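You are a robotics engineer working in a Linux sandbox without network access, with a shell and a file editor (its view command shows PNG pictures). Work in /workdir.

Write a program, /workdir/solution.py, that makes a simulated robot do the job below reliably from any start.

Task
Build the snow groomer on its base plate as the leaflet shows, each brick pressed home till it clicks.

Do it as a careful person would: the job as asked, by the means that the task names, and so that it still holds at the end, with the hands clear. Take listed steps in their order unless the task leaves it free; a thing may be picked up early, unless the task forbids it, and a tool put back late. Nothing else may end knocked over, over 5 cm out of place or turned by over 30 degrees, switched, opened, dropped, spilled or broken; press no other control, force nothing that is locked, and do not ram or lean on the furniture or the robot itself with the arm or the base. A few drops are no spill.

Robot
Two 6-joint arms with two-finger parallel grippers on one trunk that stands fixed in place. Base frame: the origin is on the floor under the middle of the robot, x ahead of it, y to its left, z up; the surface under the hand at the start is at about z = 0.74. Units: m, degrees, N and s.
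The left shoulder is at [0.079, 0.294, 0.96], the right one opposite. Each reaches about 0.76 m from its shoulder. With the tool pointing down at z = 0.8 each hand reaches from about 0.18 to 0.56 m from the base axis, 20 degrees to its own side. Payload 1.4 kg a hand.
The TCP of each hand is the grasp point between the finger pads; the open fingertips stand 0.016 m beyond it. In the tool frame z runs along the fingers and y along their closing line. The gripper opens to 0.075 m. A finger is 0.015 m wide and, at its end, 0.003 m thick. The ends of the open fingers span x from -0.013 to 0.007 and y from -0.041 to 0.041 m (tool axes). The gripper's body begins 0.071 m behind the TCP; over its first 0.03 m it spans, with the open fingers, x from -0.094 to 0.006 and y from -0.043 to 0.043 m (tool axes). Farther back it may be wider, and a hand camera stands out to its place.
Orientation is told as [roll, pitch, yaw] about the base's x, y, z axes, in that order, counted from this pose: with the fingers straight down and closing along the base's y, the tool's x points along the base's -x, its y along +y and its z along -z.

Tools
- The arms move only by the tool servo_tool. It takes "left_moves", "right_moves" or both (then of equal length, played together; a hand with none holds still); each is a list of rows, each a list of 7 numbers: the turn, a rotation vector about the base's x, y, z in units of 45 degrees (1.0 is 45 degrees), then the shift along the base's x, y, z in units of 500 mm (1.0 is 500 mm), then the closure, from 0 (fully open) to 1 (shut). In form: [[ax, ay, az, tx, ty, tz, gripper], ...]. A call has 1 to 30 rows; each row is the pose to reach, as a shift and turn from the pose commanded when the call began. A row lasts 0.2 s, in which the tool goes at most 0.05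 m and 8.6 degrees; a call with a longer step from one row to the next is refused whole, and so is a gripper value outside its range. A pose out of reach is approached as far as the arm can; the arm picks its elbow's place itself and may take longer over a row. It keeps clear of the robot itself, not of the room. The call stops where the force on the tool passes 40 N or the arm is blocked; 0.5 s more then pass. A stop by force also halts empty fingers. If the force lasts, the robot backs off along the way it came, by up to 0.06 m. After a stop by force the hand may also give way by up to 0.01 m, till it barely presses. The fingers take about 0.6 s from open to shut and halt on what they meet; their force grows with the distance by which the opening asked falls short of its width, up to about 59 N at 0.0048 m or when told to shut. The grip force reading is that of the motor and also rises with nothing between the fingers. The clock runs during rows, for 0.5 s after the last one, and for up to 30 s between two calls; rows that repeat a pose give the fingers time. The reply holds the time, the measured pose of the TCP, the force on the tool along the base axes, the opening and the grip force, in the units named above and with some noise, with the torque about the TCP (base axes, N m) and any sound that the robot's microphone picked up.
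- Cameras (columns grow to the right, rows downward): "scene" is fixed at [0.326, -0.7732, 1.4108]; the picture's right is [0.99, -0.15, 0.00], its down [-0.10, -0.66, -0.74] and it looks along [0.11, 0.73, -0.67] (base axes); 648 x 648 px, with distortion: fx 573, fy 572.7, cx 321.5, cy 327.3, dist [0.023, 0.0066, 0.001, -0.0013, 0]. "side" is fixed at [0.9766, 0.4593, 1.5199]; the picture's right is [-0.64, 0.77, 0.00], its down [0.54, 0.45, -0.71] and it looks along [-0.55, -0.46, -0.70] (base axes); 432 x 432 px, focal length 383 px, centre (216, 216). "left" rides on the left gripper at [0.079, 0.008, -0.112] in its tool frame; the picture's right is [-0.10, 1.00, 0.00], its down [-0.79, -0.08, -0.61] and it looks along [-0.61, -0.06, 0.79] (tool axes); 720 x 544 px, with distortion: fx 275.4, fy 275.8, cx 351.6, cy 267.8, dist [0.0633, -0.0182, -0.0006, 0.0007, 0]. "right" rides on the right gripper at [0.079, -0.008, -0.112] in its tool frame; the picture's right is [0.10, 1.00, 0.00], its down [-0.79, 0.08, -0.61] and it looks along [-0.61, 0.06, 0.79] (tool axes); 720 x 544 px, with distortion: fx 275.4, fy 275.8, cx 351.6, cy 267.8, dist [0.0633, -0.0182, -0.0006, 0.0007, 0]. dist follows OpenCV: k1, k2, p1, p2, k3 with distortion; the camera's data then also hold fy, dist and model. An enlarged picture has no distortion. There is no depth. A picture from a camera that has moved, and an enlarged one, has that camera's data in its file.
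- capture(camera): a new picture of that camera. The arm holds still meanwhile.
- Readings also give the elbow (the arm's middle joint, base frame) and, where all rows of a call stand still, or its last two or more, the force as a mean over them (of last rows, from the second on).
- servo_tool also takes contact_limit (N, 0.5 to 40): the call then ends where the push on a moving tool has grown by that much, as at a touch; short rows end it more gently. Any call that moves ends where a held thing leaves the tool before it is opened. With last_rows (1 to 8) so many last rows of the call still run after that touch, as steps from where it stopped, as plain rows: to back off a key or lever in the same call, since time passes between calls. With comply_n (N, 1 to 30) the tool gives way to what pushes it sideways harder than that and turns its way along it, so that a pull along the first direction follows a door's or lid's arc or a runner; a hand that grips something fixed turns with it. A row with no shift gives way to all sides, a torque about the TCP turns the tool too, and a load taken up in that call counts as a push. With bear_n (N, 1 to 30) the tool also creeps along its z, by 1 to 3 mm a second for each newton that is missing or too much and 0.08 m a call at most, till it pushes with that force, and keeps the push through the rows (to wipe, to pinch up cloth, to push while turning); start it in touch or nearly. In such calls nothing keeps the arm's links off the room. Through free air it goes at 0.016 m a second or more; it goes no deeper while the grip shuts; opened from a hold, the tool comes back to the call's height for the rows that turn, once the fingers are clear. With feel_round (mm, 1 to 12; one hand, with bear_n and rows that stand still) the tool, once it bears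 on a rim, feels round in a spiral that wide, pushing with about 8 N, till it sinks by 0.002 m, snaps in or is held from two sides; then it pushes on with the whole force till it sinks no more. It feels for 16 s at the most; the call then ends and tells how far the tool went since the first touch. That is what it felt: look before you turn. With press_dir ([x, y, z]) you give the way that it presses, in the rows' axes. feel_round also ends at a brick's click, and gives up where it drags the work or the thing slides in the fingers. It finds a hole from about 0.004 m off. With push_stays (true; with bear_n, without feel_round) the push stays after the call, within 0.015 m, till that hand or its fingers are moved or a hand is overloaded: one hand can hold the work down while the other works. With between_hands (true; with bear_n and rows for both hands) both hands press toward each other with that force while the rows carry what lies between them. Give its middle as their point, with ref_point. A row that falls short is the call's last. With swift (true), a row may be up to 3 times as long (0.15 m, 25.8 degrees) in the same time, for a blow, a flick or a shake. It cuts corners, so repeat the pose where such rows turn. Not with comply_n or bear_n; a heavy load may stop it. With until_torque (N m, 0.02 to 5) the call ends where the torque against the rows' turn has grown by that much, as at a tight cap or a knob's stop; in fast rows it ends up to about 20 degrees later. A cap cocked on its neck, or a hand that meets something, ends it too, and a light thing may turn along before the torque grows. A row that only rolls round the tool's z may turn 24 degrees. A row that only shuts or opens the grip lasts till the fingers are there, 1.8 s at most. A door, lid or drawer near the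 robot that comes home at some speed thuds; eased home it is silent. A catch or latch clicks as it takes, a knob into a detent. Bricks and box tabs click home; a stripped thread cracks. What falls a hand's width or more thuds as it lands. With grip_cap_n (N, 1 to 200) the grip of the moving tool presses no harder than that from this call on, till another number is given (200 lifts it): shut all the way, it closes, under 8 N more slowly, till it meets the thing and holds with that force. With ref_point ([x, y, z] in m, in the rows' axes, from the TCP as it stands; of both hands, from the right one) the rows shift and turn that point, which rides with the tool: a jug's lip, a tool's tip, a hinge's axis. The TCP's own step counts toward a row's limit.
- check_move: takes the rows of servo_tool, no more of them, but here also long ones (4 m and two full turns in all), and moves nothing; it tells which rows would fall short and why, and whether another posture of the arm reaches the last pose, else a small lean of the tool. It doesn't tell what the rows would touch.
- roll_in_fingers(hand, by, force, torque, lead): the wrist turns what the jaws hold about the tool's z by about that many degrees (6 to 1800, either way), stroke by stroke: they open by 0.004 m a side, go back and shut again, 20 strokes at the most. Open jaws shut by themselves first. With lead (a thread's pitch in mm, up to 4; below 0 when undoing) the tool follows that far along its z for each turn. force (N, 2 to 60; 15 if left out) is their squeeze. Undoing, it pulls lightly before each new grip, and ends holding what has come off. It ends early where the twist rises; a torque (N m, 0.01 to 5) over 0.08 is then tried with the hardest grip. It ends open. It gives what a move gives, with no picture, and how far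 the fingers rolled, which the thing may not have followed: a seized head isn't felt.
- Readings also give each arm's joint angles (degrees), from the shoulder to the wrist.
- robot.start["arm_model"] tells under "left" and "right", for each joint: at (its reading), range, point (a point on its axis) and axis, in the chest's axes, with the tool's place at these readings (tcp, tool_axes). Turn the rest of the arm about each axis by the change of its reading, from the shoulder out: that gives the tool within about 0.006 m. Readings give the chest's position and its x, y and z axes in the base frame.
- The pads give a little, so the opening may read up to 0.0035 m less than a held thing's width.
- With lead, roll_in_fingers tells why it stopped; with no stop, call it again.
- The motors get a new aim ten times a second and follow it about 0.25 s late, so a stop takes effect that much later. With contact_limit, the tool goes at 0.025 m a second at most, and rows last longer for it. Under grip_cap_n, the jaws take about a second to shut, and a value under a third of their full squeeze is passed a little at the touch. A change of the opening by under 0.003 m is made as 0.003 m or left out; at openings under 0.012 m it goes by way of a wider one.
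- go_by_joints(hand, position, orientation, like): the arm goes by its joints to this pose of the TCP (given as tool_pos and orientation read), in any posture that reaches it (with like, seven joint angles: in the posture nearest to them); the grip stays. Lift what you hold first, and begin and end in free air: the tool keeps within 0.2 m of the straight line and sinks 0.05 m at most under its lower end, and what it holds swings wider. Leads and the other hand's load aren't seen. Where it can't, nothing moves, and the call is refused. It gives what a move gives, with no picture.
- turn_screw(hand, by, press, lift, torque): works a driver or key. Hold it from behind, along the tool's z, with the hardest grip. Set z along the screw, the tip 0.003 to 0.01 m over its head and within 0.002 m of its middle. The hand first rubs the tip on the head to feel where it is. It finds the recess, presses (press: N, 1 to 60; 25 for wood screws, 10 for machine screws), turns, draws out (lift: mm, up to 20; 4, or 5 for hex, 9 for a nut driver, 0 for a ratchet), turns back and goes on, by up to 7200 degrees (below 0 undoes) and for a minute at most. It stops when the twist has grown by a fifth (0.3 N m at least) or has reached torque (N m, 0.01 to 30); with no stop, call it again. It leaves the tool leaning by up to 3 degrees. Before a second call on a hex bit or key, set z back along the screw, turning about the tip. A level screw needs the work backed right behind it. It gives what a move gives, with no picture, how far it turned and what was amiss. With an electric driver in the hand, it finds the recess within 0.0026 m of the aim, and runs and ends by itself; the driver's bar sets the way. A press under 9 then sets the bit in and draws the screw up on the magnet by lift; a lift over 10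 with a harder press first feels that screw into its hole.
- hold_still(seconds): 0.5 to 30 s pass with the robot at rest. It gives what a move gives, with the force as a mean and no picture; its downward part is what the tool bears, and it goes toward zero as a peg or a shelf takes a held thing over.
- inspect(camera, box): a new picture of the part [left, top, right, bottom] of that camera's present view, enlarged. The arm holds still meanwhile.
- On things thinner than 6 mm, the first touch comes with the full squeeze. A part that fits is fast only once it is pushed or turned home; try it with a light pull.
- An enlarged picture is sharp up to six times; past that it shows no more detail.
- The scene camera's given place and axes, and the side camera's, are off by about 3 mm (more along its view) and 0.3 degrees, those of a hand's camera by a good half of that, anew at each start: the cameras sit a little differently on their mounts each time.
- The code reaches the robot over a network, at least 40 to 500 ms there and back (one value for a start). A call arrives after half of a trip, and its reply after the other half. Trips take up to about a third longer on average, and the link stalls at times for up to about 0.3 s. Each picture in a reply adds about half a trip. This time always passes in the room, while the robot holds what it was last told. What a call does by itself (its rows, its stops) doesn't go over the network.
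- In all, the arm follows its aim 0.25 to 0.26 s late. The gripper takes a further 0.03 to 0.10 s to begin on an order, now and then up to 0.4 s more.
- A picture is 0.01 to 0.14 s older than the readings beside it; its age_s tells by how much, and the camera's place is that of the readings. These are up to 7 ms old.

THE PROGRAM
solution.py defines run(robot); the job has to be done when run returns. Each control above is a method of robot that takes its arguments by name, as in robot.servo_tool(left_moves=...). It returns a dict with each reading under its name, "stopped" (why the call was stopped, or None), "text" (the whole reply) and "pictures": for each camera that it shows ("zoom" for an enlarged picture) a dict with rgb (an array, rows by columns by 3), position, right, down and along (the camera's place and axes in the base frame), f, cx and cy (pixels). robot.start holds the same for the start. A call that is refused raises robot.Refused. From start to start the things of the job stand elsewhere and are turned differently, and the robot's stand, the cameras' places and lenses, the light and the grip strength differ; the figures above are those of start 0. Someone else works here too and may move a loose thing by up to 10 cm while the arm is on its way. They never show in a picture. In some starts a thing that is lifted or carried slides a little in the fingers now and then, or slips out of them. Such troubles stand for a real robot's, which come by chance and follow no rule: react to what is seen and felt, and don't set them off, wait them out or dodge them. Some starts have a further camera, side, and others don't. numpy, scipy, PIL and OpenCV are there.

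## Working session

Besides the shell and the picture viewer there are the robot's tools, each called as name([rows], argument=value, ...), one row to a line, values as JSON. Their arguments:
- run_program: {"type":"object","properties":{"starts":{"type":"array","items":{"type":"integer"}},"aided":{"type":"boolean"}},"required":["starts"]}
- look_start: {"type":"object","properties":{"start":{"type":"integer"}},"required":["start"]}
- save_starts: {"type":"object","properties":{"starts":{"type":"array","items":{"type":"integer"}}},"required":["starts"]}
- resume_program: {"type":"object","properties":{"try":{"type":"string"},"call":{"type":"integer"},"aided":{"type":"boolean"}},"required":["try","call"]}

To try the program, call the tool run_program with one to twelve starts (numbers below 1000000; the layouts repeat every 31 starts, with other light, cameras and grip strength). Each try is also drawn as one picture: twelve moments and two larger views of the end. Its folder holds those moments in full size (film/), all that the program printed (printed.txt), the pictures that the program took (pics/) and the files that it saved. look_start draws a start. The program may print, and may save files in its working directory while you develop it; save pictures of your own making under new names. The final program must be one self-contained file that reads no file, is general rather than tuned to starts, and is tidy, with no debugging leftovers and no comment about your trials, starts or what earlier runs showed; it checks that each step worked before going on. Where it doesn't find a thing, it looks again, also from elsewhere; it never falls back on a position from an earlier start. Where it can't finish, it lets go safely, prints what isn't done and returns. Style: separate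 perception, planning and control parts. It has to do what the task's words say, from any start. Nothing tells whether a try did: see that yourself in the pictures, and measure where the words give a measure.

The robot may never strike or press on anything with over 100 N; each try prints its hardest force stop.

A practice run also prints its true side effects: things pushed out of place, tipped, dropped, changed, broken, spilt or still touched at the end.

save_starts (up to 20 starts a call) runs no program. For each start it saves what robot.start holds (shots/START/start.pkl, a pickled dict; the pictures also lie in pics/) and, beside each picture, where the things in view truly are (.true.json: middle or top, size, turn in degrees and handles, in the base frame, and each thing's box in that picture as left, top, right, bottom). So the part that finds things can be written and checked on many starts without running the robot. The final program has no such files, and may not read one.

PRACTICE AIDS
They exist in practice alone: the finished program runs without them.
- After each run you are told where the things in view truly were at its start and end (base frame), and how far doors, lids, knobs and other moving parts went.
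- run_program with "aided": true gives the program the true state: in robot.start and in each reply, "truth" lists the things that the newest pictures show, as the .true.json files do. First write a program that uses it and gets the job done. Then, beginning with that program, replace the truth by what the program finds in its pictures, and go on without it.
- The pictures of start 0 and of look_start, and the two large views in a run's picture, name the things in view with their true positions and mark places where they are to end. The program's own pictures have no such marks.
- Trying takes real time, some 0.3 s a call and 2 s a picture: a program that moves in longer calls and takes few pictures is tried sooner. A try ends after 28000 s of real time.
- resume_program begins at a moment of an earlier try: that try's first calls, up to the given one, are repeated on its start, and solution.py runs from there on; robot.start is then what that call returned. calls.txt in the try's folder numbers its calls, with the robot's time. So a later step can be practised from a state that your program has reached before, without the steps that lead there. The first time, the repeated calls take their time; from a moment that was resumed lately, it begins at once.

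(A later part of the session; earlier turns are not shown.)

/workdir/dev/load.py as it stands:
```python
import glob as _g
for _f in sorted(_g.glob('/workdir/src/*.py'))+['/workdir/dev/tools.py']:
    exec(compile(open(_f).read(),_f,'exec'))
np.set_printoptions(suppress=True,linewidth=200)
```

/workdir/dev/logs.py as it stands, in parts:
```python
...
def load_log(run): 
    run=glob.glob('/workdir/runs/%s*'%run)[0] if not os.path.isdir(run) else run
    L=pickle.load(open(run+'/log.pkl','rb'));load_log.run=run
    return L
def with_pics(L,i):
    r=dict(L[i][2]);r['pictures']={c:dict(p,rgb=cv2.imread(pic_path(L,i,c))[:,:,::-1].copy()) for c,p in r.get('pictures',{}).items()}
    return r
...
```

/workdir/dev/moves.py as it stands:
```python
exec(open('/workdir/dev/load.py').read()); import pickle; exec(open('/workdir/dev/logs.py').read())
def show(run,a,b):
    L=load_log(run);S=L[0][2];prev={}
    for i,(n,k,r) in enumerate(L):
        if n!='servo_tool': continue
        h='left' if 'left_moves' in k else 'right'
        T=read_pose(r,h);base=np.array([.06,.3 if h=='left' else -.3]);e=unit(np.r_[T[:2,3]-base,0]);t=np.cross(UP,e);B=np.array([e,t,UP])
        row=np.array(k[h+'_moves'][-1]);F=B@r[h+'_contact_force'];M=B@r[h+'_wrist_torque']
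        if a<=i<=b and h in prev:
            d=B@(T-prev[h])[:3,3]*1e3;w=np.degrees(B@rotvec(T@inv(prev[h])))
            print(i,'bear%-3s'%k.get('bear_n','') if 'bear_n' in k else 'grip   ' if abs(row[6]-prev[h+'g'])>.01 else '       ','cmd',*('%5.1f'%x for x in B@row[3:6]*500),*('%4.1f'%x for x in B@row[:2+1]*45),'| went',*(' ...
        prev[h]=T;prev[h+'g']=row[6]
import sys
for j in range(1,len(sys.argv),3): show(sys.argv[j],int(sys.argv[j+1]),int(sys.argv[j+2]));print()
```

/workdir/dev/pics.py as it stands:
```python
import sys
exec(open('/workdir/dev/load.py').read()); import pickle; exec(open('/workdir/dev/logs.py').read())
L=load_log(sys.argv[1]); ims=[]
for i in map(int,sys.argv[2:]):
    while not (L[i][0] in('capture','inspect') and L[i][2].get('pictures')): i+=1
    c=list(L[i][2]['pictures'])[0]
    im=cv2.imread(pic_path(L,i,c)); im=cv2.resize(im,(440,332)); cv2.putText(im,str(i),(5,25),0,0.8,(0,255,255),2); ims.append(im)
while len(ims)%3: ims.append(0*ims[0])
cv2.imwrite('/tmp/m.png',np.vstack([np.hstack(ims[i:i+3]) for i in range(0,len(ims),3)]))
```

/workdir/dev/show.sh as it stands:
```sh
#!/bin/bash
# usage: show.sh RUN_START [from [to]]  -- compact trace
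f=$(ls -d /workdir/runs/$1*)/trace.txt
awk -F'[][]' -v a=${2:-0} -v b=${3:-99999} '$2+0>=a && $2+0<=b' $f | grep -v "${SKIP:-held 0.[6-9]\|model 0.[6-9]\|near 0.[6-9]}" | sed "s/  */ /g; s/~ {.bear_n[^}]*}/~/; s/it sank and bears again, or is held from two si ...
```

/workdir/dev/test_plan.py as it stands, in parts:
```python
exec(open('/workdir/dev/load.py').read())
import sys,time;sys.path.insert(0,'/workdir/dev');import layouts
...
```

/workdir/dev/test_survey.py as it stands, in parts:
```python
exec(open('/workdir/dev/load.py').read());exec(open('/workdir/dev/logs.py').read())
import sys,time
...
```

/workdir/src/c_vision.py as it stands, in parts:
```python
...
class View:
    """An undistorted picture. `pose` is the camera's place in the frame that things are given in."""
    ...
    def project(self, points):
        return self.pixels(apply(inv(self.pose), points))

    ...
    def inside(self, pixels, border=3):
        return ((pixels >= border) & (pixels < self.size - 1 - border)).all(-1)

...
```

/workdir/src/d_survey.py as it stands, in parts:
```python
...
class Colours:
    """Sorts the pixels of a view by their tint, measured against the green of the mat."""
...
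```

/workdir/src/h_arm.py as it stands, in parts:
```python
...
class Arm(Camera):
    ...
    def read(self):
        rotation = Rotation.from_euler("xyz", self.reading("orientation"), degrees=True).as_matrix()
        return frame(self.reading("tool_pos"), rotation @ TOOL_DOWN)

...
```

View /workdir/runs/025_start105/film.png

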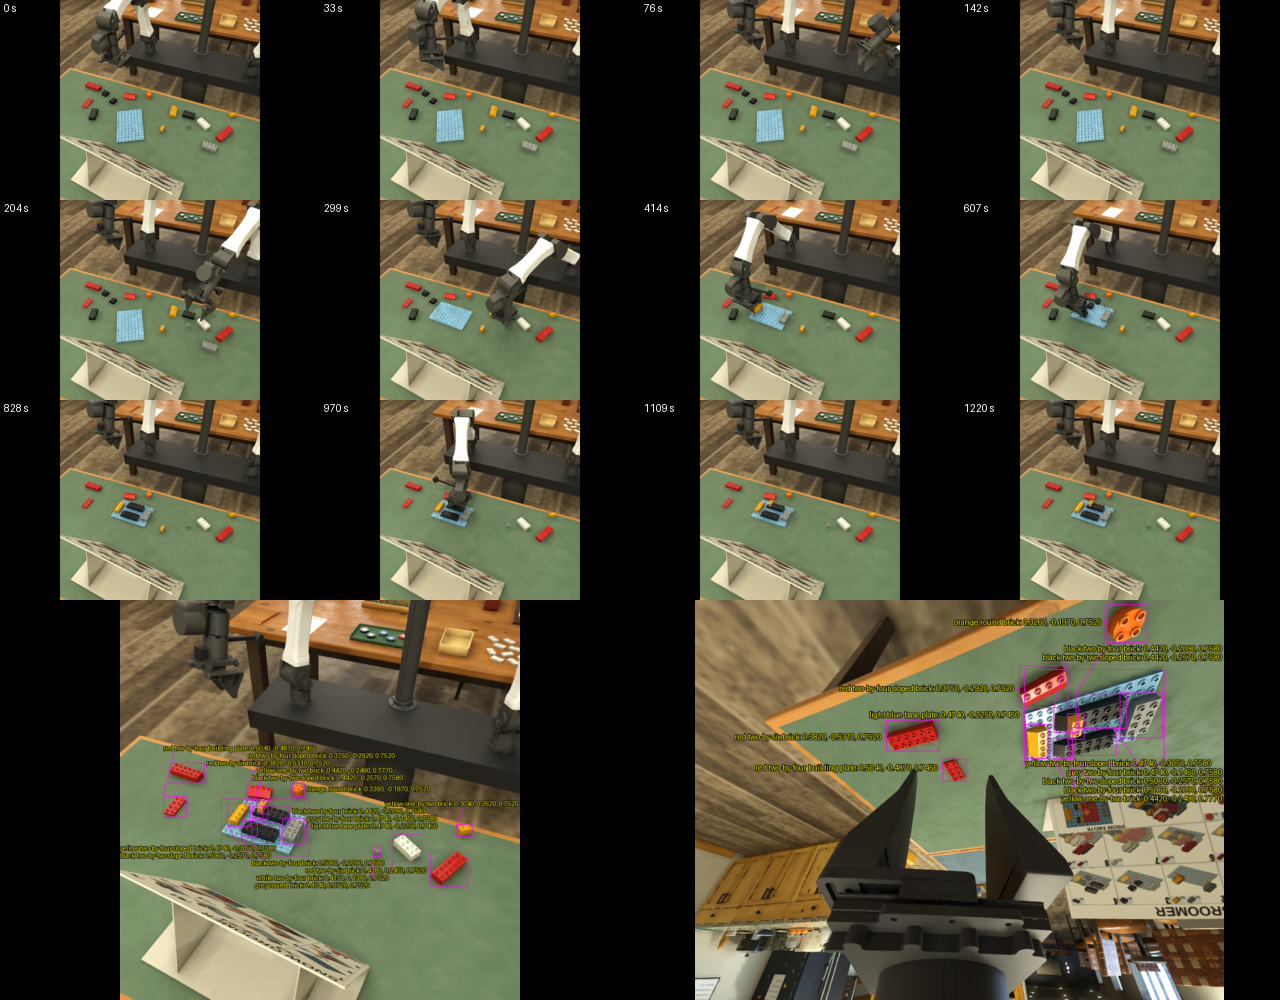

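```bash
cd /workdir; export OMP_NUM_THREADS=1; cat > /tmp/w.py <<'E'
exec(open('/workdir/dev/load.py').read()); exec(open('/workdir/dev/logs.py').read())
L=load_log('025_start105');ims=[]
for i,(n,a,r) in enumerate(L[:112]):
    if n=='capture':
        c=a['camera'];v=View(with_pics(L,i)['pictures'][c]);p=v.project(np.array([.304,.262,.75]))
        if v.inside(p,20):
            C=Colours(v,.74);im=v.rgb[:,:,::-1].copy();m=np.zeros_like(im);m[C.mat]=(0,120,0);m[C.kinds['warm']]=(0,255,255);m[C.kinds['red']]=(0,0,255);m[C.kinds['plain']]=(128,128,128)
            x=np.vstack([cv2.resize(cv2.getRectSubPix(k,(120,120),tuple(map(float,p))),(220,220)) for k in (im,m)]);cv2.putText(x,'%d %s'%(i,c),(3,15),0,.5,(255,255,255));ims.append(x)
print(len(ims));ims=ims[:12]
while len(ims)%6: ims.append(ims[0]*0)
cv2.imwrite('/tmp/m.png',np.vstack([np.hstack(ims[i:i+6]) for i in range(0,len(ims),6)]))
E
python3 /tmp/w.py
```

```text
11
```

View /tmp/m.png

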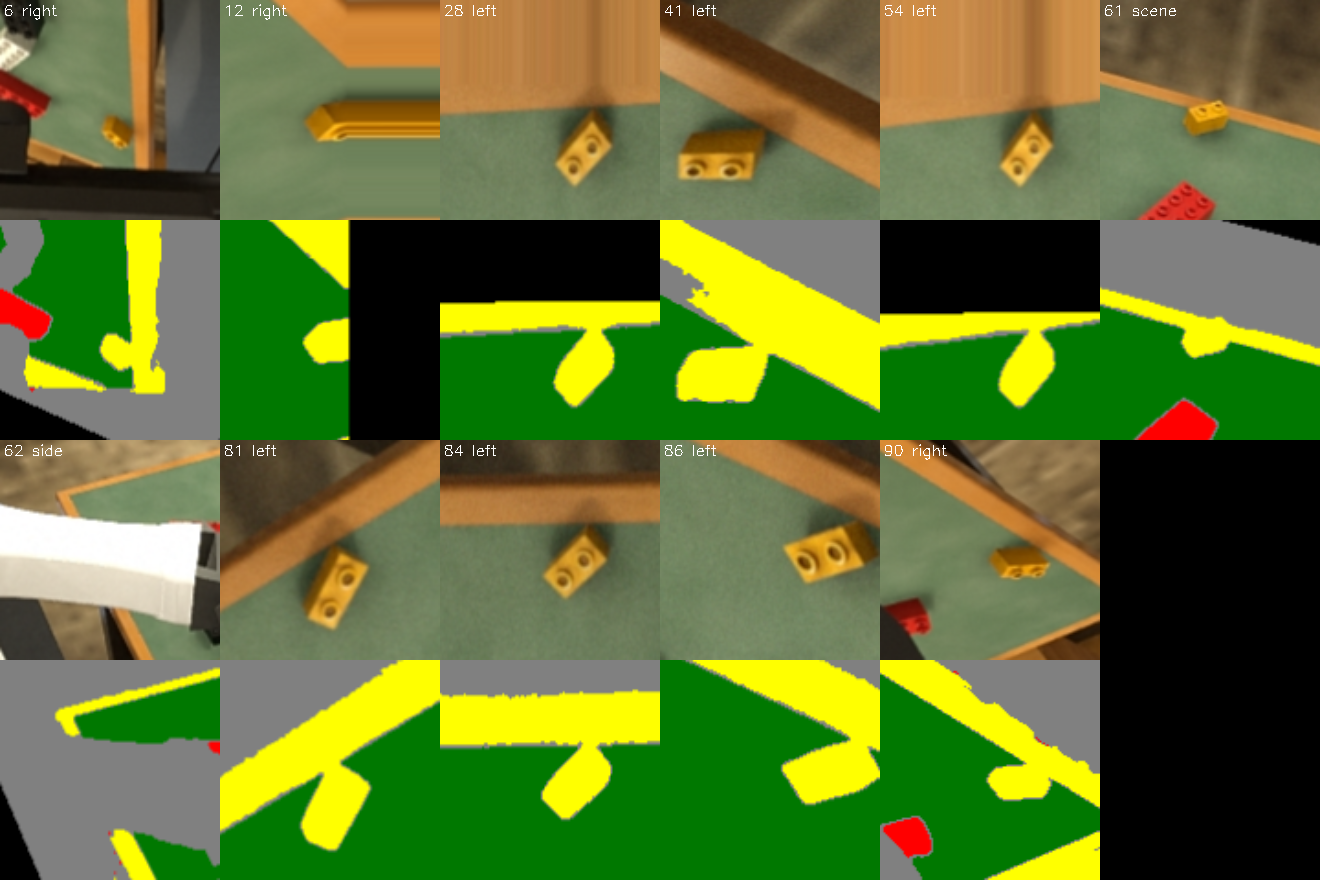

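```bash
cd /workdir; W=150 SKIP="near 0.[6-9]" dev/show.sh 025_start101 225 360 | cut -c1-150
```

```text
[226] E 1.2 0.9 6.0 0.0 0.0 0.0 off 1.48 s 0.54 0.76 F 1.2 0.2 0.0
[228] E 2.3 -0.8 5.2 -0.2 -0.1 0.0 off 2.40 s 0.54 0.75 F 0.4 -0.6 -0.2
[230] E 2.2 -0.7 5.5 0.1 0.0 0.0 off 2.37 s 0.54 0.75 F 2.4 0.9 -0.6
[232] press 18 F 1.5 0.1 17.3 T -0.08 0.37 -0.02
[233] press 30 F 6.3 1.5 28.0 T -0.12 0.52 -0.04
[234] E 1.2 0.7 4.2 0.5 0.2 0.4 off 1.40 s 0.54 0.76 F 6.3 1.5 28.0
[235] press 9 F 2.1 0.2 11.4 T 0.11 -0.09 -0.03
[236] ~ went: [0.0002, -0.0054, -0.0021]
[236] feel F 2.4 3.8 11.2 dt 16.8
[237] model 0.66 11.5 4.0 2.6 1.3 -0.2 -1.2
[237] Ew -0.0 -0.3 2.2 -8.5 -0.8 -0.1 off 0.41 s 0.54 0.66 F 2.4 3.8 11.2
[238] E -0.1 -0.3 2.1 -8.5 -0.8 -0.1 off 0.35 s 0.54 0.75 F 2.4 3.8 11.2
[239] press 18 F 0.3 2.8 15.8 T -0.11 0.13 -0.04
[240] press 30 F 0.3 4.3 28.0 T -0.05 -0.02 -0.03
[241] E -0.0 -0.3 1.8 -8.1 -0.9 -0.1 off 0.39 s 0.54 0.76 F 0.3 4.3 28.0
[242] press 36 F 3.4 5.3 29.9 T -0.13 0.09 -0.08
[243] ~ {} the force on the tool passed its limit at 40 N (the readings are from after the stop)
[243] press 46 F 0.1 1.6 19.9 T 0.11 -0.03 -0.06
[244] press 2 F -3.4 -0.2 2.6 T 0.11 -0.04 0.07
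[248] model 0.63 1.4 4.2 -3.0 -0.3 -0.2 0.6
[248] DONE short 1 q [ 18. 32. 101. 42. 88. -54.]
[248] TAMP right [ 24. -32. 46.] 0/0t
[250] model 0.64 -17.5 1.7 -3.1 -0.6 -0.4 -0.1
[254] press 18 F 2.0 1.1 6.9 T -0.01 0.11 0.05
[255] press 2 F -1.8 0.1 3.3 T 0.02 0.0 0.0
[256] short 1
[257] model 0.67 11.7 -5.2 -3.4 -0.7 -0.7 0.6
[257] seat black 2x2 slope -2.2 -3.0 -11.9 -0.4 -0.2 -0.1
[257] MISHAP the black 2x2 slope isn't in its seat
[259] STRAY black 2x2 slope []
[263] found | missing 1
[267] found | missing 1
[270] found | missing 1
[273] found | missing 1
[275] found | missing 1
[278] found | missing 1
[281] found | missing 1
[286] found | missing 1
[288] found | missing 1
[290] found | missing 1
[293] found | missing 1
[296] found | missing 1
[298] found | missing 1
[302] found | missing 1
[304] found | missing 1
[308] found | missing 1
[312] found | missing 1
[315] found | missing 1
[318] found | missing 1
[325] found | missing 1
[328] found | missing 1
[330] found | missing 1
[330] STEP relay black 2x2 slope right 20/32 cost 5.1 from [ 0.618 -0.32 ] to [ 0.57 -0.29] t=622
[339] shut 30.3 -4.5 0.1 -2.2 0.2 -0.4 -0.2
[342] held 0.75 -0.2 0.1 -0.6 -0.2 0.2 -0.1
[344] held 0.77 0.0 0.0 -0.0 0.0 -0.0 -0.1
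[354] found | missing 1
[358] found | missing 1
[360] found | missing 1
```

```bash
cd /workdir; export OMP_NUM_THREADS=1; W=150 SKIP="near 0.[6-9]" dev/show.sh 025_start101 195 226 | cut -c1-150; python3 dev/pics.py 025_start101 230 234 238 241 248 250 252 257 259; python3 dev/moves.py 025_start101 229 256
```

```text
[196] model 0.35 -0.9 -0.7 -0.4 -0.1 -0.1 0.1
[196] E 0.8 1.5 6.5 0.1 0.0 -0.1 off 1.74 s 0.82 0.35 F -1.2 -0.3 1.2
[198] model 0.35 -0.6 -0.4 0.2 0.0 0.1 0.1
[198] E 0.5 1.4 6.6 0.1 -0.1 -0.1 off 1.50 s 0.82 0.35 F -0.3 -1.3 0.3
[200] model 0.36 -0.0 0.2 0.2 0.1 0.0 0.0
[200] E 0.6 0.6 6.2 -0.1 -0.1 -0.1 off 0.87 s 0.82 0.36 F 0.4 0.7 -0.4
[202] ~ {} heard: click
[202] press 18 F 3.1 0.3 10.1 T 0.03 -0.08 -0.03
[203] press 2 F -1.5 0.3 3.7 T 0.04 -0.18 -0.01
[206] model 0.74 -1.2 -0.2 -2.3 -1.0 -0.1 -1.0
[206] DONE short 0 q [ -5. 25. 114. 32. 84. 100.]
[206] STEP BUILD black 2x2 slope right 0/32 cost 0.2 from [ 0.374 -0.056] to [ 0.032 -0.032] t=420
[212] shut 30.6 -0.8 0.0 0.3 0.0 -0.2 -0.3
[214] held 0.54 0.1 -0.3 1.1 -0.2 -1.8 -0.0
[216] model 0.69 3.8 0.3 -4.3 -0.1 0.1 -0.4
[216] Ew -4.3 -1.4 27.9 -0.2 0.2 0.1 off 4.48 s 0.54 0.69 F 0.4 0.1 0.6
[218] E -0.8 -1.6 5.8 -0.2 0.3 -0.1 off 1.80 s 0.54 0.76 F -0.5 -0.4 0.9
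[220] E 0.5 -1.0 5.2 -0.0 -0.0 0.1 off 1.14 s 0.54 0.76 F -1.0 -0.3 0.1
[222] E 0.6 -1.0 5.2 -0.0 -0.0 0.1 off 1.16 s 0.54 0.75 F -1.4 -0.3 0.5
[224] E 1.1 1.0 6.2 0.1 0.0 0.0 off 1.47 s 0.54 0.76 F -1.1 -0.1 0.0
[226] E 1.2 0.9 6.0 0.0 0.0 0.0 off 1.48 s 0.54 0.76 F 1.2 0.2 0.0
229         cmd   0.8   0.7   1.1  0.0 -0.2 -0.0 | went   0.1   0.2   0.8  0.0 -0.4 -0.0 | F   2.6   0.2  -0.6 -0.01  0.01  0.00 
231         cmd   0.0   0.1  -5.5  0.0 -0.0 -0.0 | went   1.1  -0.1  -2.0  0.0 -0.4  0.1 | F  -1.7  -0.6   4.9  0.06  0.13  0.01 
232         cmd -18.7   5.9 -10.8  2.2  4.1 -0.1 | went  -2.4   2.2  -2.9  0.4  0.6  0.1 | F   1.5  -0.3  17.3  0.02  0.38 -0.02 
233         cmd -22.3   5.0  -9.6  1.9  4.9 -0.3 | went  -4.3   0.7  -4.2  0.3  0.7  0.3 | F   6.5  -0.3  28.0  0.03  0.53 -0.04 
235         cmd  12.0  -7.5  12.1 -2.7 -2.4 -0.0 | went  -1.1  -2.3   3.8 -0.4  0.6 -0.2 | F   2.1  -0.4  11.4  0.08 -0.12 -0.03 
236 bear15  cmd   0.0   0.0   0.0  0.0  0.0  0.0 | went   1.0 -10.9  -6.6  2.7  6.7 -0.9 | F   3.2   3.1  11.2 -0.05  0.13 -0.01 
239         cmd  -4.6   1.4  -4.4  0.5  0.9 -0.0 | went  -0.6   0.1  -1.2 -0.1  0.1 -0.0 | F   1.0   2.6  15.8 -0.08  0.15 -0.04 
240         cmd  -8.0   3.5  -8.9  1.2  1.5 -0.1 | went  -3.2   0.8  -3.6  0.2  0.5 -0.1 | F   1.3   4.1  28.0 -0.05 -0.01 -0.03 
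242         cmd  -1.3   1.5  -4.7  0.5  0.1 -0.1 | went  -1.4   0.2  -3.3  0.1  0.1  0.0 | F   4.6   4.3  29.9 -0.10  0.12 -0.08 
243         cmd  -6.6   3.3  -9.4  1.2  1.1 -0.3 | went   4.3   0.6   6.3 -0.1 -1.0 -0.1 | F   0.5   1.5  19.9  0.10 -0.06 -0.06 
244         cmd  10.1  -4.7  11.2 -1.7 -2.0 -0.2 | went   2.2  -1.7   2.7 -0.4 -0.1 -0.0 | F  -3.3   0.6   2.6  0.10 -0.07  0.07 
245 grip    cmd   0.0   0.0   0.0  0.0  0.0  0.0 | went  -0.2  -1.6  -0.4 -0.8 -0.2 -0.0 | F   0.5   0.2   3.6  0.03 -0.04 -0.02 
246         cmd  -0.7  -0.1  42.1 -0.0  0.0  0.0 | went   1.4  -0.3  39.1  0.1 -0.3 -0.0 | F   0.1  -0.5  -0.8  0.05 -0.01 -0.02 
247         cmd  -2.0   0.3   3.0 -0.1  0.3  0.0 | went  -0.5   0.1   4.7 -0.0 -0.2 -0.0 | F   3.4  -0.2  -1.2  0.02  0.01  0.00 
249 grip    cmd   1.9  -1.4   3.6 15.6 -3.8 -133.9 | went   0.1  -1.7   3.6 15.4 -3.0 -133.8 | F   2.1   0.0  -1.6  0.00  0.01  0.04 
251         cmd  13.8  16.3 -10.6 -0.1  0.2 -0.3 | went  14.9  16.2  -9.2  0.2 -0.2 -0.2 | F  -3.4  -0.1   1.0  0.03 -0.01  0.03 
253         cmd  -0.7   2.7 -25.8 -0.3  0.5  0.2 | went  -0.1   3.3 -23.9 -0.3  0.6  0.0 | F  -0.1   0.5   1.8  0.02  0.04  0.03 
254         cmd -22.1  -5.7 -13.4 -2.2  4.9  0.3 | went -13.6  -1.3 -10.1 -0.9  2.8  0.0 | F   2.2   0.5   6.9  0.02  0.11  0.05 
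255         cmd   1.9   2.0   2.9  0.7 -0.4  0.2 | went  -2.2  -0.7  -0.4 -0.1  0.8 -0.1 | F  -1.7   0.6   3.3  0.02 -0.01  0.00 
256         cmd  -0.6   0.0  40.1 -0.0  0.0 -0.0 | went  -5.7  -1.5  36.4 -0.6  1.1  0.2 | F  -0.3   0.2  -1.6  0.02 -0.01 -0.01 
```

View /tmp/m.png

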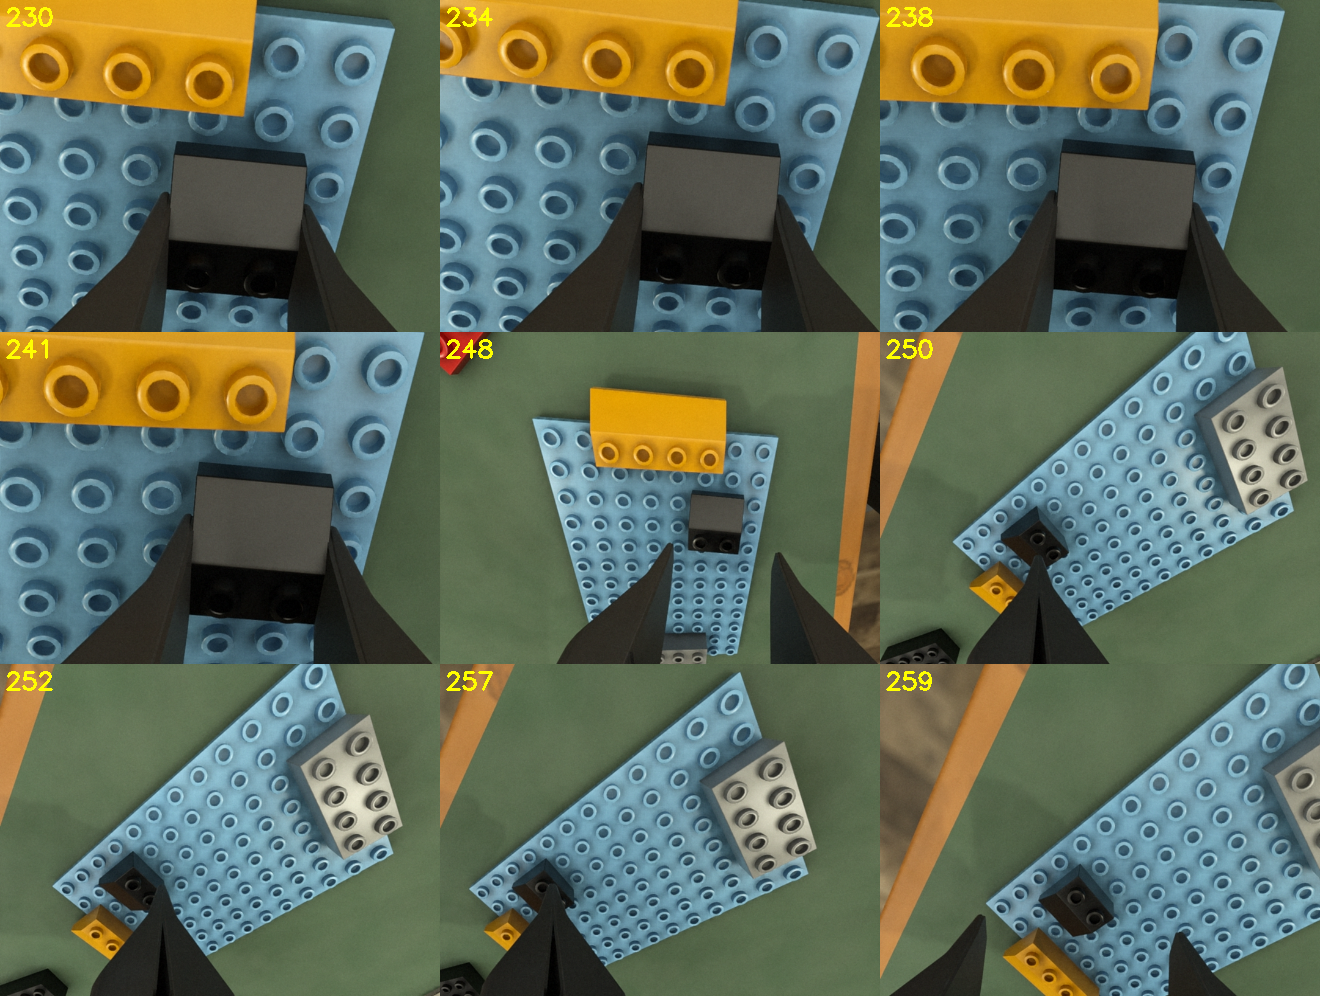

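```bash
cd /workdir; export OMP_NUM_THREADS=1; grep -n "STEP BUILD black 2x4\|MISHAP" runs/025_start100/trace.txt | head -8 | cut -c1-140; n=$(grep "STEP BUILD black 2x4" runs/025_start100/trace.txt | tail -1 | sed 's/^\[\([0-9]*\)\].*/\1/'); W=150 SKIP="near 0.[6-9]\|found" dev/show.sh 025_start100 $n $((n+130))
```

```text
98:[218] MISHAP the black 2x2 slope doesn't show in the right hand as it should
142:[293] STEP BUILD black 2x4 brick right 0/32 cost 0.2 from [ 0.47  -0.391] to [-0.016 -0.032] t=657
167:[340] STEP BUILD black 2x4 brick right 0/32 cost 0.2 from [ 0.45  -0.391] to [-0.016  0.032] t=745
210:[396] MISHAP the base plate isn't where it was
224:[501] MISHAP the base plate isn't where it was
235:[605] MISHAP the base plate isn't where it was
248:[710] MISHAP the base plate isn't where it was
259:[814] MISHAP the base plate isn't where it was
[340] STEP BUILD black 2x4 brick right 0/32 cost 0.2 from [ 0.45 -0.391] to [-0.016 0.032] t=745
[346] shut 30.7 -0.0 -0.0 0.1 -0.0 0.2 -0.1
[348] held 0.67 -0.5 1.5 -0.0 -0.0 0.2 -0.1
[351] model 0.72 0.3 0.2 -0.3 0.2 0.1 -0.0
[351] Ew 2.6 -3.3 36.9 0.2 -0.3 0.2 off 4.29 s 0.67 0.72 F -2.6 -0.9 0.0
[353] E 2.1 -3.3 28.6 0.2 -0.3 0.3 off 3.99 s 0.67 0.66 F -0.4 -0.8 0.9
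[355] E 0.1 -1.9 6.8 -0.0 0.2 0.4 off 1.92 s 0.67 0.64 F -3.6 -1.2 1.1
[357] E 1.1 0.4 6.6 0.0 -0.1 -0.0 off 1.21 s 0.67 0.65 F -0.5 -1.0 0.6
[359] E 1.1 0.5 6.5 0.0 -0.1 -0.0 off 1.24 s 0.67 0.65 F -1.0 -0.1 0.0
[361] E 1.1 0.4 6.1 0.0 -0.1 0.0 off 1.22 s 0.67 0.64 F 1.7 0.0 -0.6
[363] E 1.0 0.4 6.0 0.0 -0.0 0.0 off 1.13 s 0.67 0.65 F 1.0 0.0 0.6
[365] E 0.9 0.5 5.9 -0.0 -0.0 0.0 off 1.05 s 0.67 0.65 F 1.1 0.0 -0.3
[367] press 18 F 2.0 0.8 18.3 T 0.03 0.26 -0.04
[368] press 30 F 1.7 0.1 28.2 T -0.01 0.21 -0.09
[369] E 0.8 0.4 4.1 0.1 -0.4 0.1 off 0.94 s 0.67 0.66 F 1.7 0.1 28.2
[370] press 9 F 0.5 0.3 8.7 T -0.05 0.01 0.0
[371] ~ went: [-0.0025, 0.0079, -0.0034]
[371] feel F -5.3 -2.9 9.7 dt 17.1
[372] model 0.73 8.2 -1.6 3.8 -0.7 -0.1 -0.7
[372] Ew -0.2 0.1 0.9 -0.4 2.9 -0.1 off 0.22 s 0.67 0.73 F -5.3 -2.9 9.7
[373] E -0.1 0.0 0.7 -0.5 2.9 -0.1 off 0.14 s 0.67 0.62 F -5.3 -2.9 9.7
[374] press 18 F -0.4 0.0 19.7 T 0.08 -0.02 0.01
[375] press 30 F -5.5 -2.7 29.8 T 0.35 -0.66 0.13
[376] E -0.1 0.0 0.5 -0.3 2.7 -0.0 off 0.15 s 0.67 0.62 F -5.5 -2.7 29.8
[377] press 36 F -7.9 -4.6 35.8 T 0.22 -0.56 0.08
[378] ~ {} the force on the tool passed its limit at 43 N (the readings are from after the stop)
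[378] press 46 F -1.6 -0.3 11.0 T 0.02 0.13 0.07
[379] press 2 F 3.2 2.2 4.0 T -0.04 0.04 -0.03
[383] model 0.70 2.0 -1.2 0.0 0.3 0.2 0.2
[383] DONE short 1 q [ 30. 47. 76. 61. 91. -61.]
[383] TAMP right [-16. 32. 46.] 0/0t
[385] model 0.73 -0.1 0.4 -0.3 0.1 -0.0 -0.2
[389] press 18 F -0.2 -0.5 18.4 T -0.09 -0.13 0.03
[390] press 30 F 1.1 0.2 29.2 T -0.08 -0.13 0.02
[391] press 36 F -0.5 0.1 33.0 T 0.02 -0.2 -0.03
[392] ~ {} the force on the tool passed its limit at 48 N (the readings are from after the stop)
[392] press 46 F 2.1 0.1 17.7 T -0.23 -0.21 0.04
[393] press 2 F -3.1 -1.1 -0.2 T 0.0 0.04 -0.03
[394] short 1
[394] TAMP right [ 8. 32. 46.] 0/0t
[396] model 0.07 14.2 -6.5 3.8 -0.9 0.0 -4.1
[396] MISHAP the base plate isn't where it was
[397] ~ {} heard: thud
[409] model 0.15 -8.3 1.3 -0.8 0.3 -1.7 0.1
[409] model 0.15 -1.5 -1.7 -0.1 -0.7 4.8 0.7
[412] model 0.12 -17.1 0.6 -0.7 -0.2 0.2 -0.1
[412] model 0.14 11.9 -0.3 -2.2 -0.2 0.3 -0.4
[450] model 0.12 -8.9 15.8 -5.7 0.1 0.3 0.6
[450] model 0.11 -5.4 0.1 2.7 -0.2 0.3 0.4
[468] model 0.16 -9.6 1.2 -1.1 0.3 -1.4 -0.3
[468] model 0.14 7.8 -1.1 3.3 0.4 4.0 -0.3
```

```bash
cd /workdir; export OMP_NUM_THREADS=1; n=$(grep "STEP BUILD red 2x4 plate" runs/025_start102/trace.txt | tail -1 | sed 's/^\[\([0-9]*\)\].*/\1/'); W=150 SKIP="near 0.[6-9]\|found\|model 0.[6-9]" dev/show.sh 025_start102 $n $((n+50)); grep "TAMP\|heard\|STEP" runs/025_start102/trace.txt | awk -F'[][]' -v a=$n '$2+0>a' | cut -c1-100 | sed 's/  */ /g' | tr '\n' ';' | cut -c1-2500
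```

```text
[494] DONE short 0 q [19. 54. 55. 72. 91. 6.]
[494] STEP BUILD red 2x4 plate right 0/32 cost 0.8 from [ 0.45 -0.37] to [0. 0.] t=998
[500] shut 30.7 0.5 -0.1 0.5 -0.3 0.1 -0.4
[503] held 0.84 -0.5 0.5 0.3 0.2 0.1 0.2
[505] Ew -0.0 -0.9 25.1 0.5 -0.1 0.1 off 0.88 s 0.84 0.78 F 1.0 -0.3 0.4
[507] E -0.2 -2.3 7.1 -0.3 -0.2 -0.2 off 2.36 s 0.84 0.77 F 1.2 -0.1 1.5
[509] E -0.5 -1.4 6.2 -0.3 -0.2 -0.2 off 1.52 s 0.84 0.78 F -3.2 -1.7 -0.9
[511] E -0.9 0.5 6.1 0.1 0.0 0.1 off 1.10 s 0.84 0.77 F -5.1 -1.4 0.6
[513] E -0.9 0.3 5.8 0.0 0.0 0.1 off 1.03 s 0.84 0.77 F 0.9 0.7 1.0
[515] press 18 F -2.8 -1.0 17.2 T -0.1 -0.25 -0.03
[516] press 30 F -2.6 0.5 30.0 T -0.05 -0.31 -0.05
[517] E -0.9 0.2 3.5 0.2 -0.3 0.1 off 0.92 s 0.84 0.79 F -2.6 0.5 30.0
[518] ~ {} heard: click
[518] press 9 F -4.9 -1.7 0.4 T 0.14 0.21 0.02
[519] ~ SANK went: [0.0012, -0.0032, -0.001] heard: pop, pop, pop, click
[519] feel F 0.0 0.0 1.5 dt 14.6
[520] Ew -0.0 0.5 -1.4 4.7 -0.7 -0.2 off 0.60 s 0.84 0.80 F 0.0 0.0 1.5
[522] held 0.78 -0.0 -0.3 1.5 -4.3 0.4 0.1
[522] E -0.1 0.1 -0.0 0.4 -0.3 -0.1 off 0.15 s 0.78 0.78 F 0.0 0.0 1.5
[523] press 18 F 1.7 -0.3 22.5 T 0.02 -0.03 -0.05
[524] press 30 F -1.3 -1.7 27.2 T 0.19 -0.17 0.05
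[525] E -0.1 0.2 -0.2 0.7 -0.3 -0.1 off 0.26 s 0.78 0.79 F -1.3 -1.7 27.2
[526] press 36 F 0.1 -1.3 31.6 T 0.0 -0.14 0.03
[527] ~ {} the force on the tool passed its limit at 46 N (the readings are from after the stop)
[527] press 46 F -0.1 0.1 14.3 T -0.09 0.14 0.05
[528] press 2 F 0.4 0.2 0.0 T 0.07 -0.17 -0.01
[531] DONE short 2 q [19. 48. 65. 66. 92. 7.]
[531] TAMP right [-0. 0. 91.] 0/0t
[537] press 18 F -2.2 -1.5 18.7 T 0.01 -0.07 -0.03
[538] press 30 F -0.3 -1.5 27.4 T 0.02 -0.08 0.03
[539] press 36 F -1.6 -0.1 34.0 T 0.06 -0.16 -0.02
[540] ~ {} the force on the tool passed its limit at 46 N (the readings are from after the stop)
[540] press 46 F -1.7 -1.3 12.7 T -0.07 0.0 0.01
[541] press 2 F -2.2 -1.2 0.8 T 0.02 -0.06 -0.02
[543] short 2
[543] TAMP right [ -0. -24. 91.] 0/0t
[518] ~ {} heard: click;[519] ~ {'bear_n': 15, 'feel_round': 8} it sank and bears again, or is held from two sides the;[531] TAMP right [-0. 0. 91.] 0/0t;[543] TAMP right [ -0. -24. 91.] 0/0t;[555] TAMP right [-0. 24. 91.] 0/0t;[568] TAMP right [-32. -0. 65.] 0/0t;[581] TAMP right [-32. -24. 65.] 0/0t;[593] TAMP right [-32. 24. 65.] 0/0t;[605] TAMP right [-32. -40. 65.] 0/0t;[617] TAMP right [-32. 40. 65.] 0/0t;[629] TAMP right [ -0. -40. 65.] 0/0t;[640] TAMP right [-0. 40. 65.] 0/0t;[652] TAMP right [24. 32. 66.] 10/0t;[664] TAMP right [ 24. -32. 65.] 0/0t;[675] TAMP right [72. 0. 46.] 0/0t;[687] TAMP right [ 72. -24. 46.] 0/0t;[699] TAMP right [72. 24. 46.] 0/0t;[711] TAMP right [-80. -0. 46.] 0/0t;[722] TAMP right [-80. -24. 46.] 0/0t;[734] TAMP right [-80. 24. 46.] 0/0t;[746] STEP BUILD red 2x4 slope right 0/64 cost 0.7 from [0.349 0.051] to [-0.032 0. ] t=1500;[768] ~ {} heard: click;[776] STEP relay grey round brick left 0/16 cost 3.5 from [0.451 0.219] to [0.33 0.13] t=1550;[794] STEP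 BUILD grey round brick right 0/16 cost 0.2 from [0.33 0.131] to [-0.024 -0.024] t=1587;[813] ~ {} heard: click;[818] ~ {} heard: pop;[819] ~ {} heard: click;[821] STEP BUILD orange round brick right 20/32 cost 2.3 from [0.404 0.127] to [0. 0.] t=1635;[828] ~ {} heard: pop;[843] ~ {} heard: click;[851] TAMP right [ -0. 0. 110.] 0/0t;[864] TAMP right [-24. -24. 103.] 0/0t;[869] ~ {} heard: click;[875] TAMP right [-24. -0. 84.] 0/0t;[887] TAMP right [-24. 24. 84.] 0/0t;[898] TAMP right [ -0. -24. 91.] 0/0t;[910] TAMP right [-0. 24. 91.] 0/0t;[922] TAMP right [-32. 40. 65.] 0/0t;[934] TAMP right [ -0. -40. 65.] 0/0t;[946] TAMP right [-0. 40. 65.] 0/0t;[958] TAMP right [24. 32. 65.] 0/0t;[970] TAMP right [ 23. -33. 66.] 20/0t;[981] TAMP right [72. 0. 46.] 0/0t;[993] TAMP right [ 72. -24. 46.] 0/0t;[1005] TAMP right [72. 24. 46.] 0/0t;[1017] TAMP right [-80. -0. 46.] 0/0t;[1029] TAMP right [-80. -24. 46.] 0/0t;[1040] TAMP right [-80. 24. 46.] 0/0t;
```

```bash
cd /workdir; wc -l src/*.py dev/*.py
```

```text
# Notes
## Leaflet (same 15 bricks in all 31 layouts). Plate 12 (u) x 8 (v), pitch 16 mm, brick 19.2 high, plates 6.4, studs ~4.2
step2: grey 2x4 u0-1 v2-5 L0; yellow slope 2x4 u10-11 v2-5 L0 (studs u=10, slopes to +u)
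step3: black slope 2x2 u7-8 v1-2 and v5-6 L0 (studs u=7)
step4: black 2x4 u3-6 v1-2 and v5-6 L0
step5: yellow 1x2 u7 v1-2, v5-6 L1; red 2x6 u5-6 v1-6 L1
step6: red 2x6 u3-4 v1-6 L1
step7: white 2x4 u5-6 v2-5 L2
step8: red plate 2x4 u5-6 v2-5 L3; red slope 2x4 u3-4 v2-5 L2 (studs u=4, slopes to -u)
step9: grey round 1x1 u4 v2 L3; orange round 2x2 u5-6 v3-4 L3+1/3
shots/N/ hold start.pkl + truth for layouts 0..30
   172 src/a_geometry.py
   146 src/b_bricks.py
   257 src/c_vision.py
   289 src/d_survey.py
   142 src/e_calib.py
   197 src/f_plan.py
   452 src/g_grasps.py
   173 src/h_arm.py
   407 src/i_work.py
   242 src/j_job.py
    16 dev/calfit.py
    20 dev/capture.py
    12 dev/collect.py
    16 dev/far.py
    14 dev/fits.py
    19 dev/layouts.py
     4 dev/load.py
    26 dev/logs.py
    13 dev/mosaic.py
    14 dev/moves.py
     9 dev/pics.py
    10 dev/plot.py
    13 dev/rect.py
    17 dev/replay.py
    20 dev/sheet.py
    22 dev/stats.py
     5 dev/sub.py
    36 dev/test_plan.py
    16 dev/test_survey.py
    37 dev/tools.py
    56 dev/trace.py
     2 dev/x_feel.py
    33 dev/x_search.py
    10 dev/x_var.py
  2917 total
```

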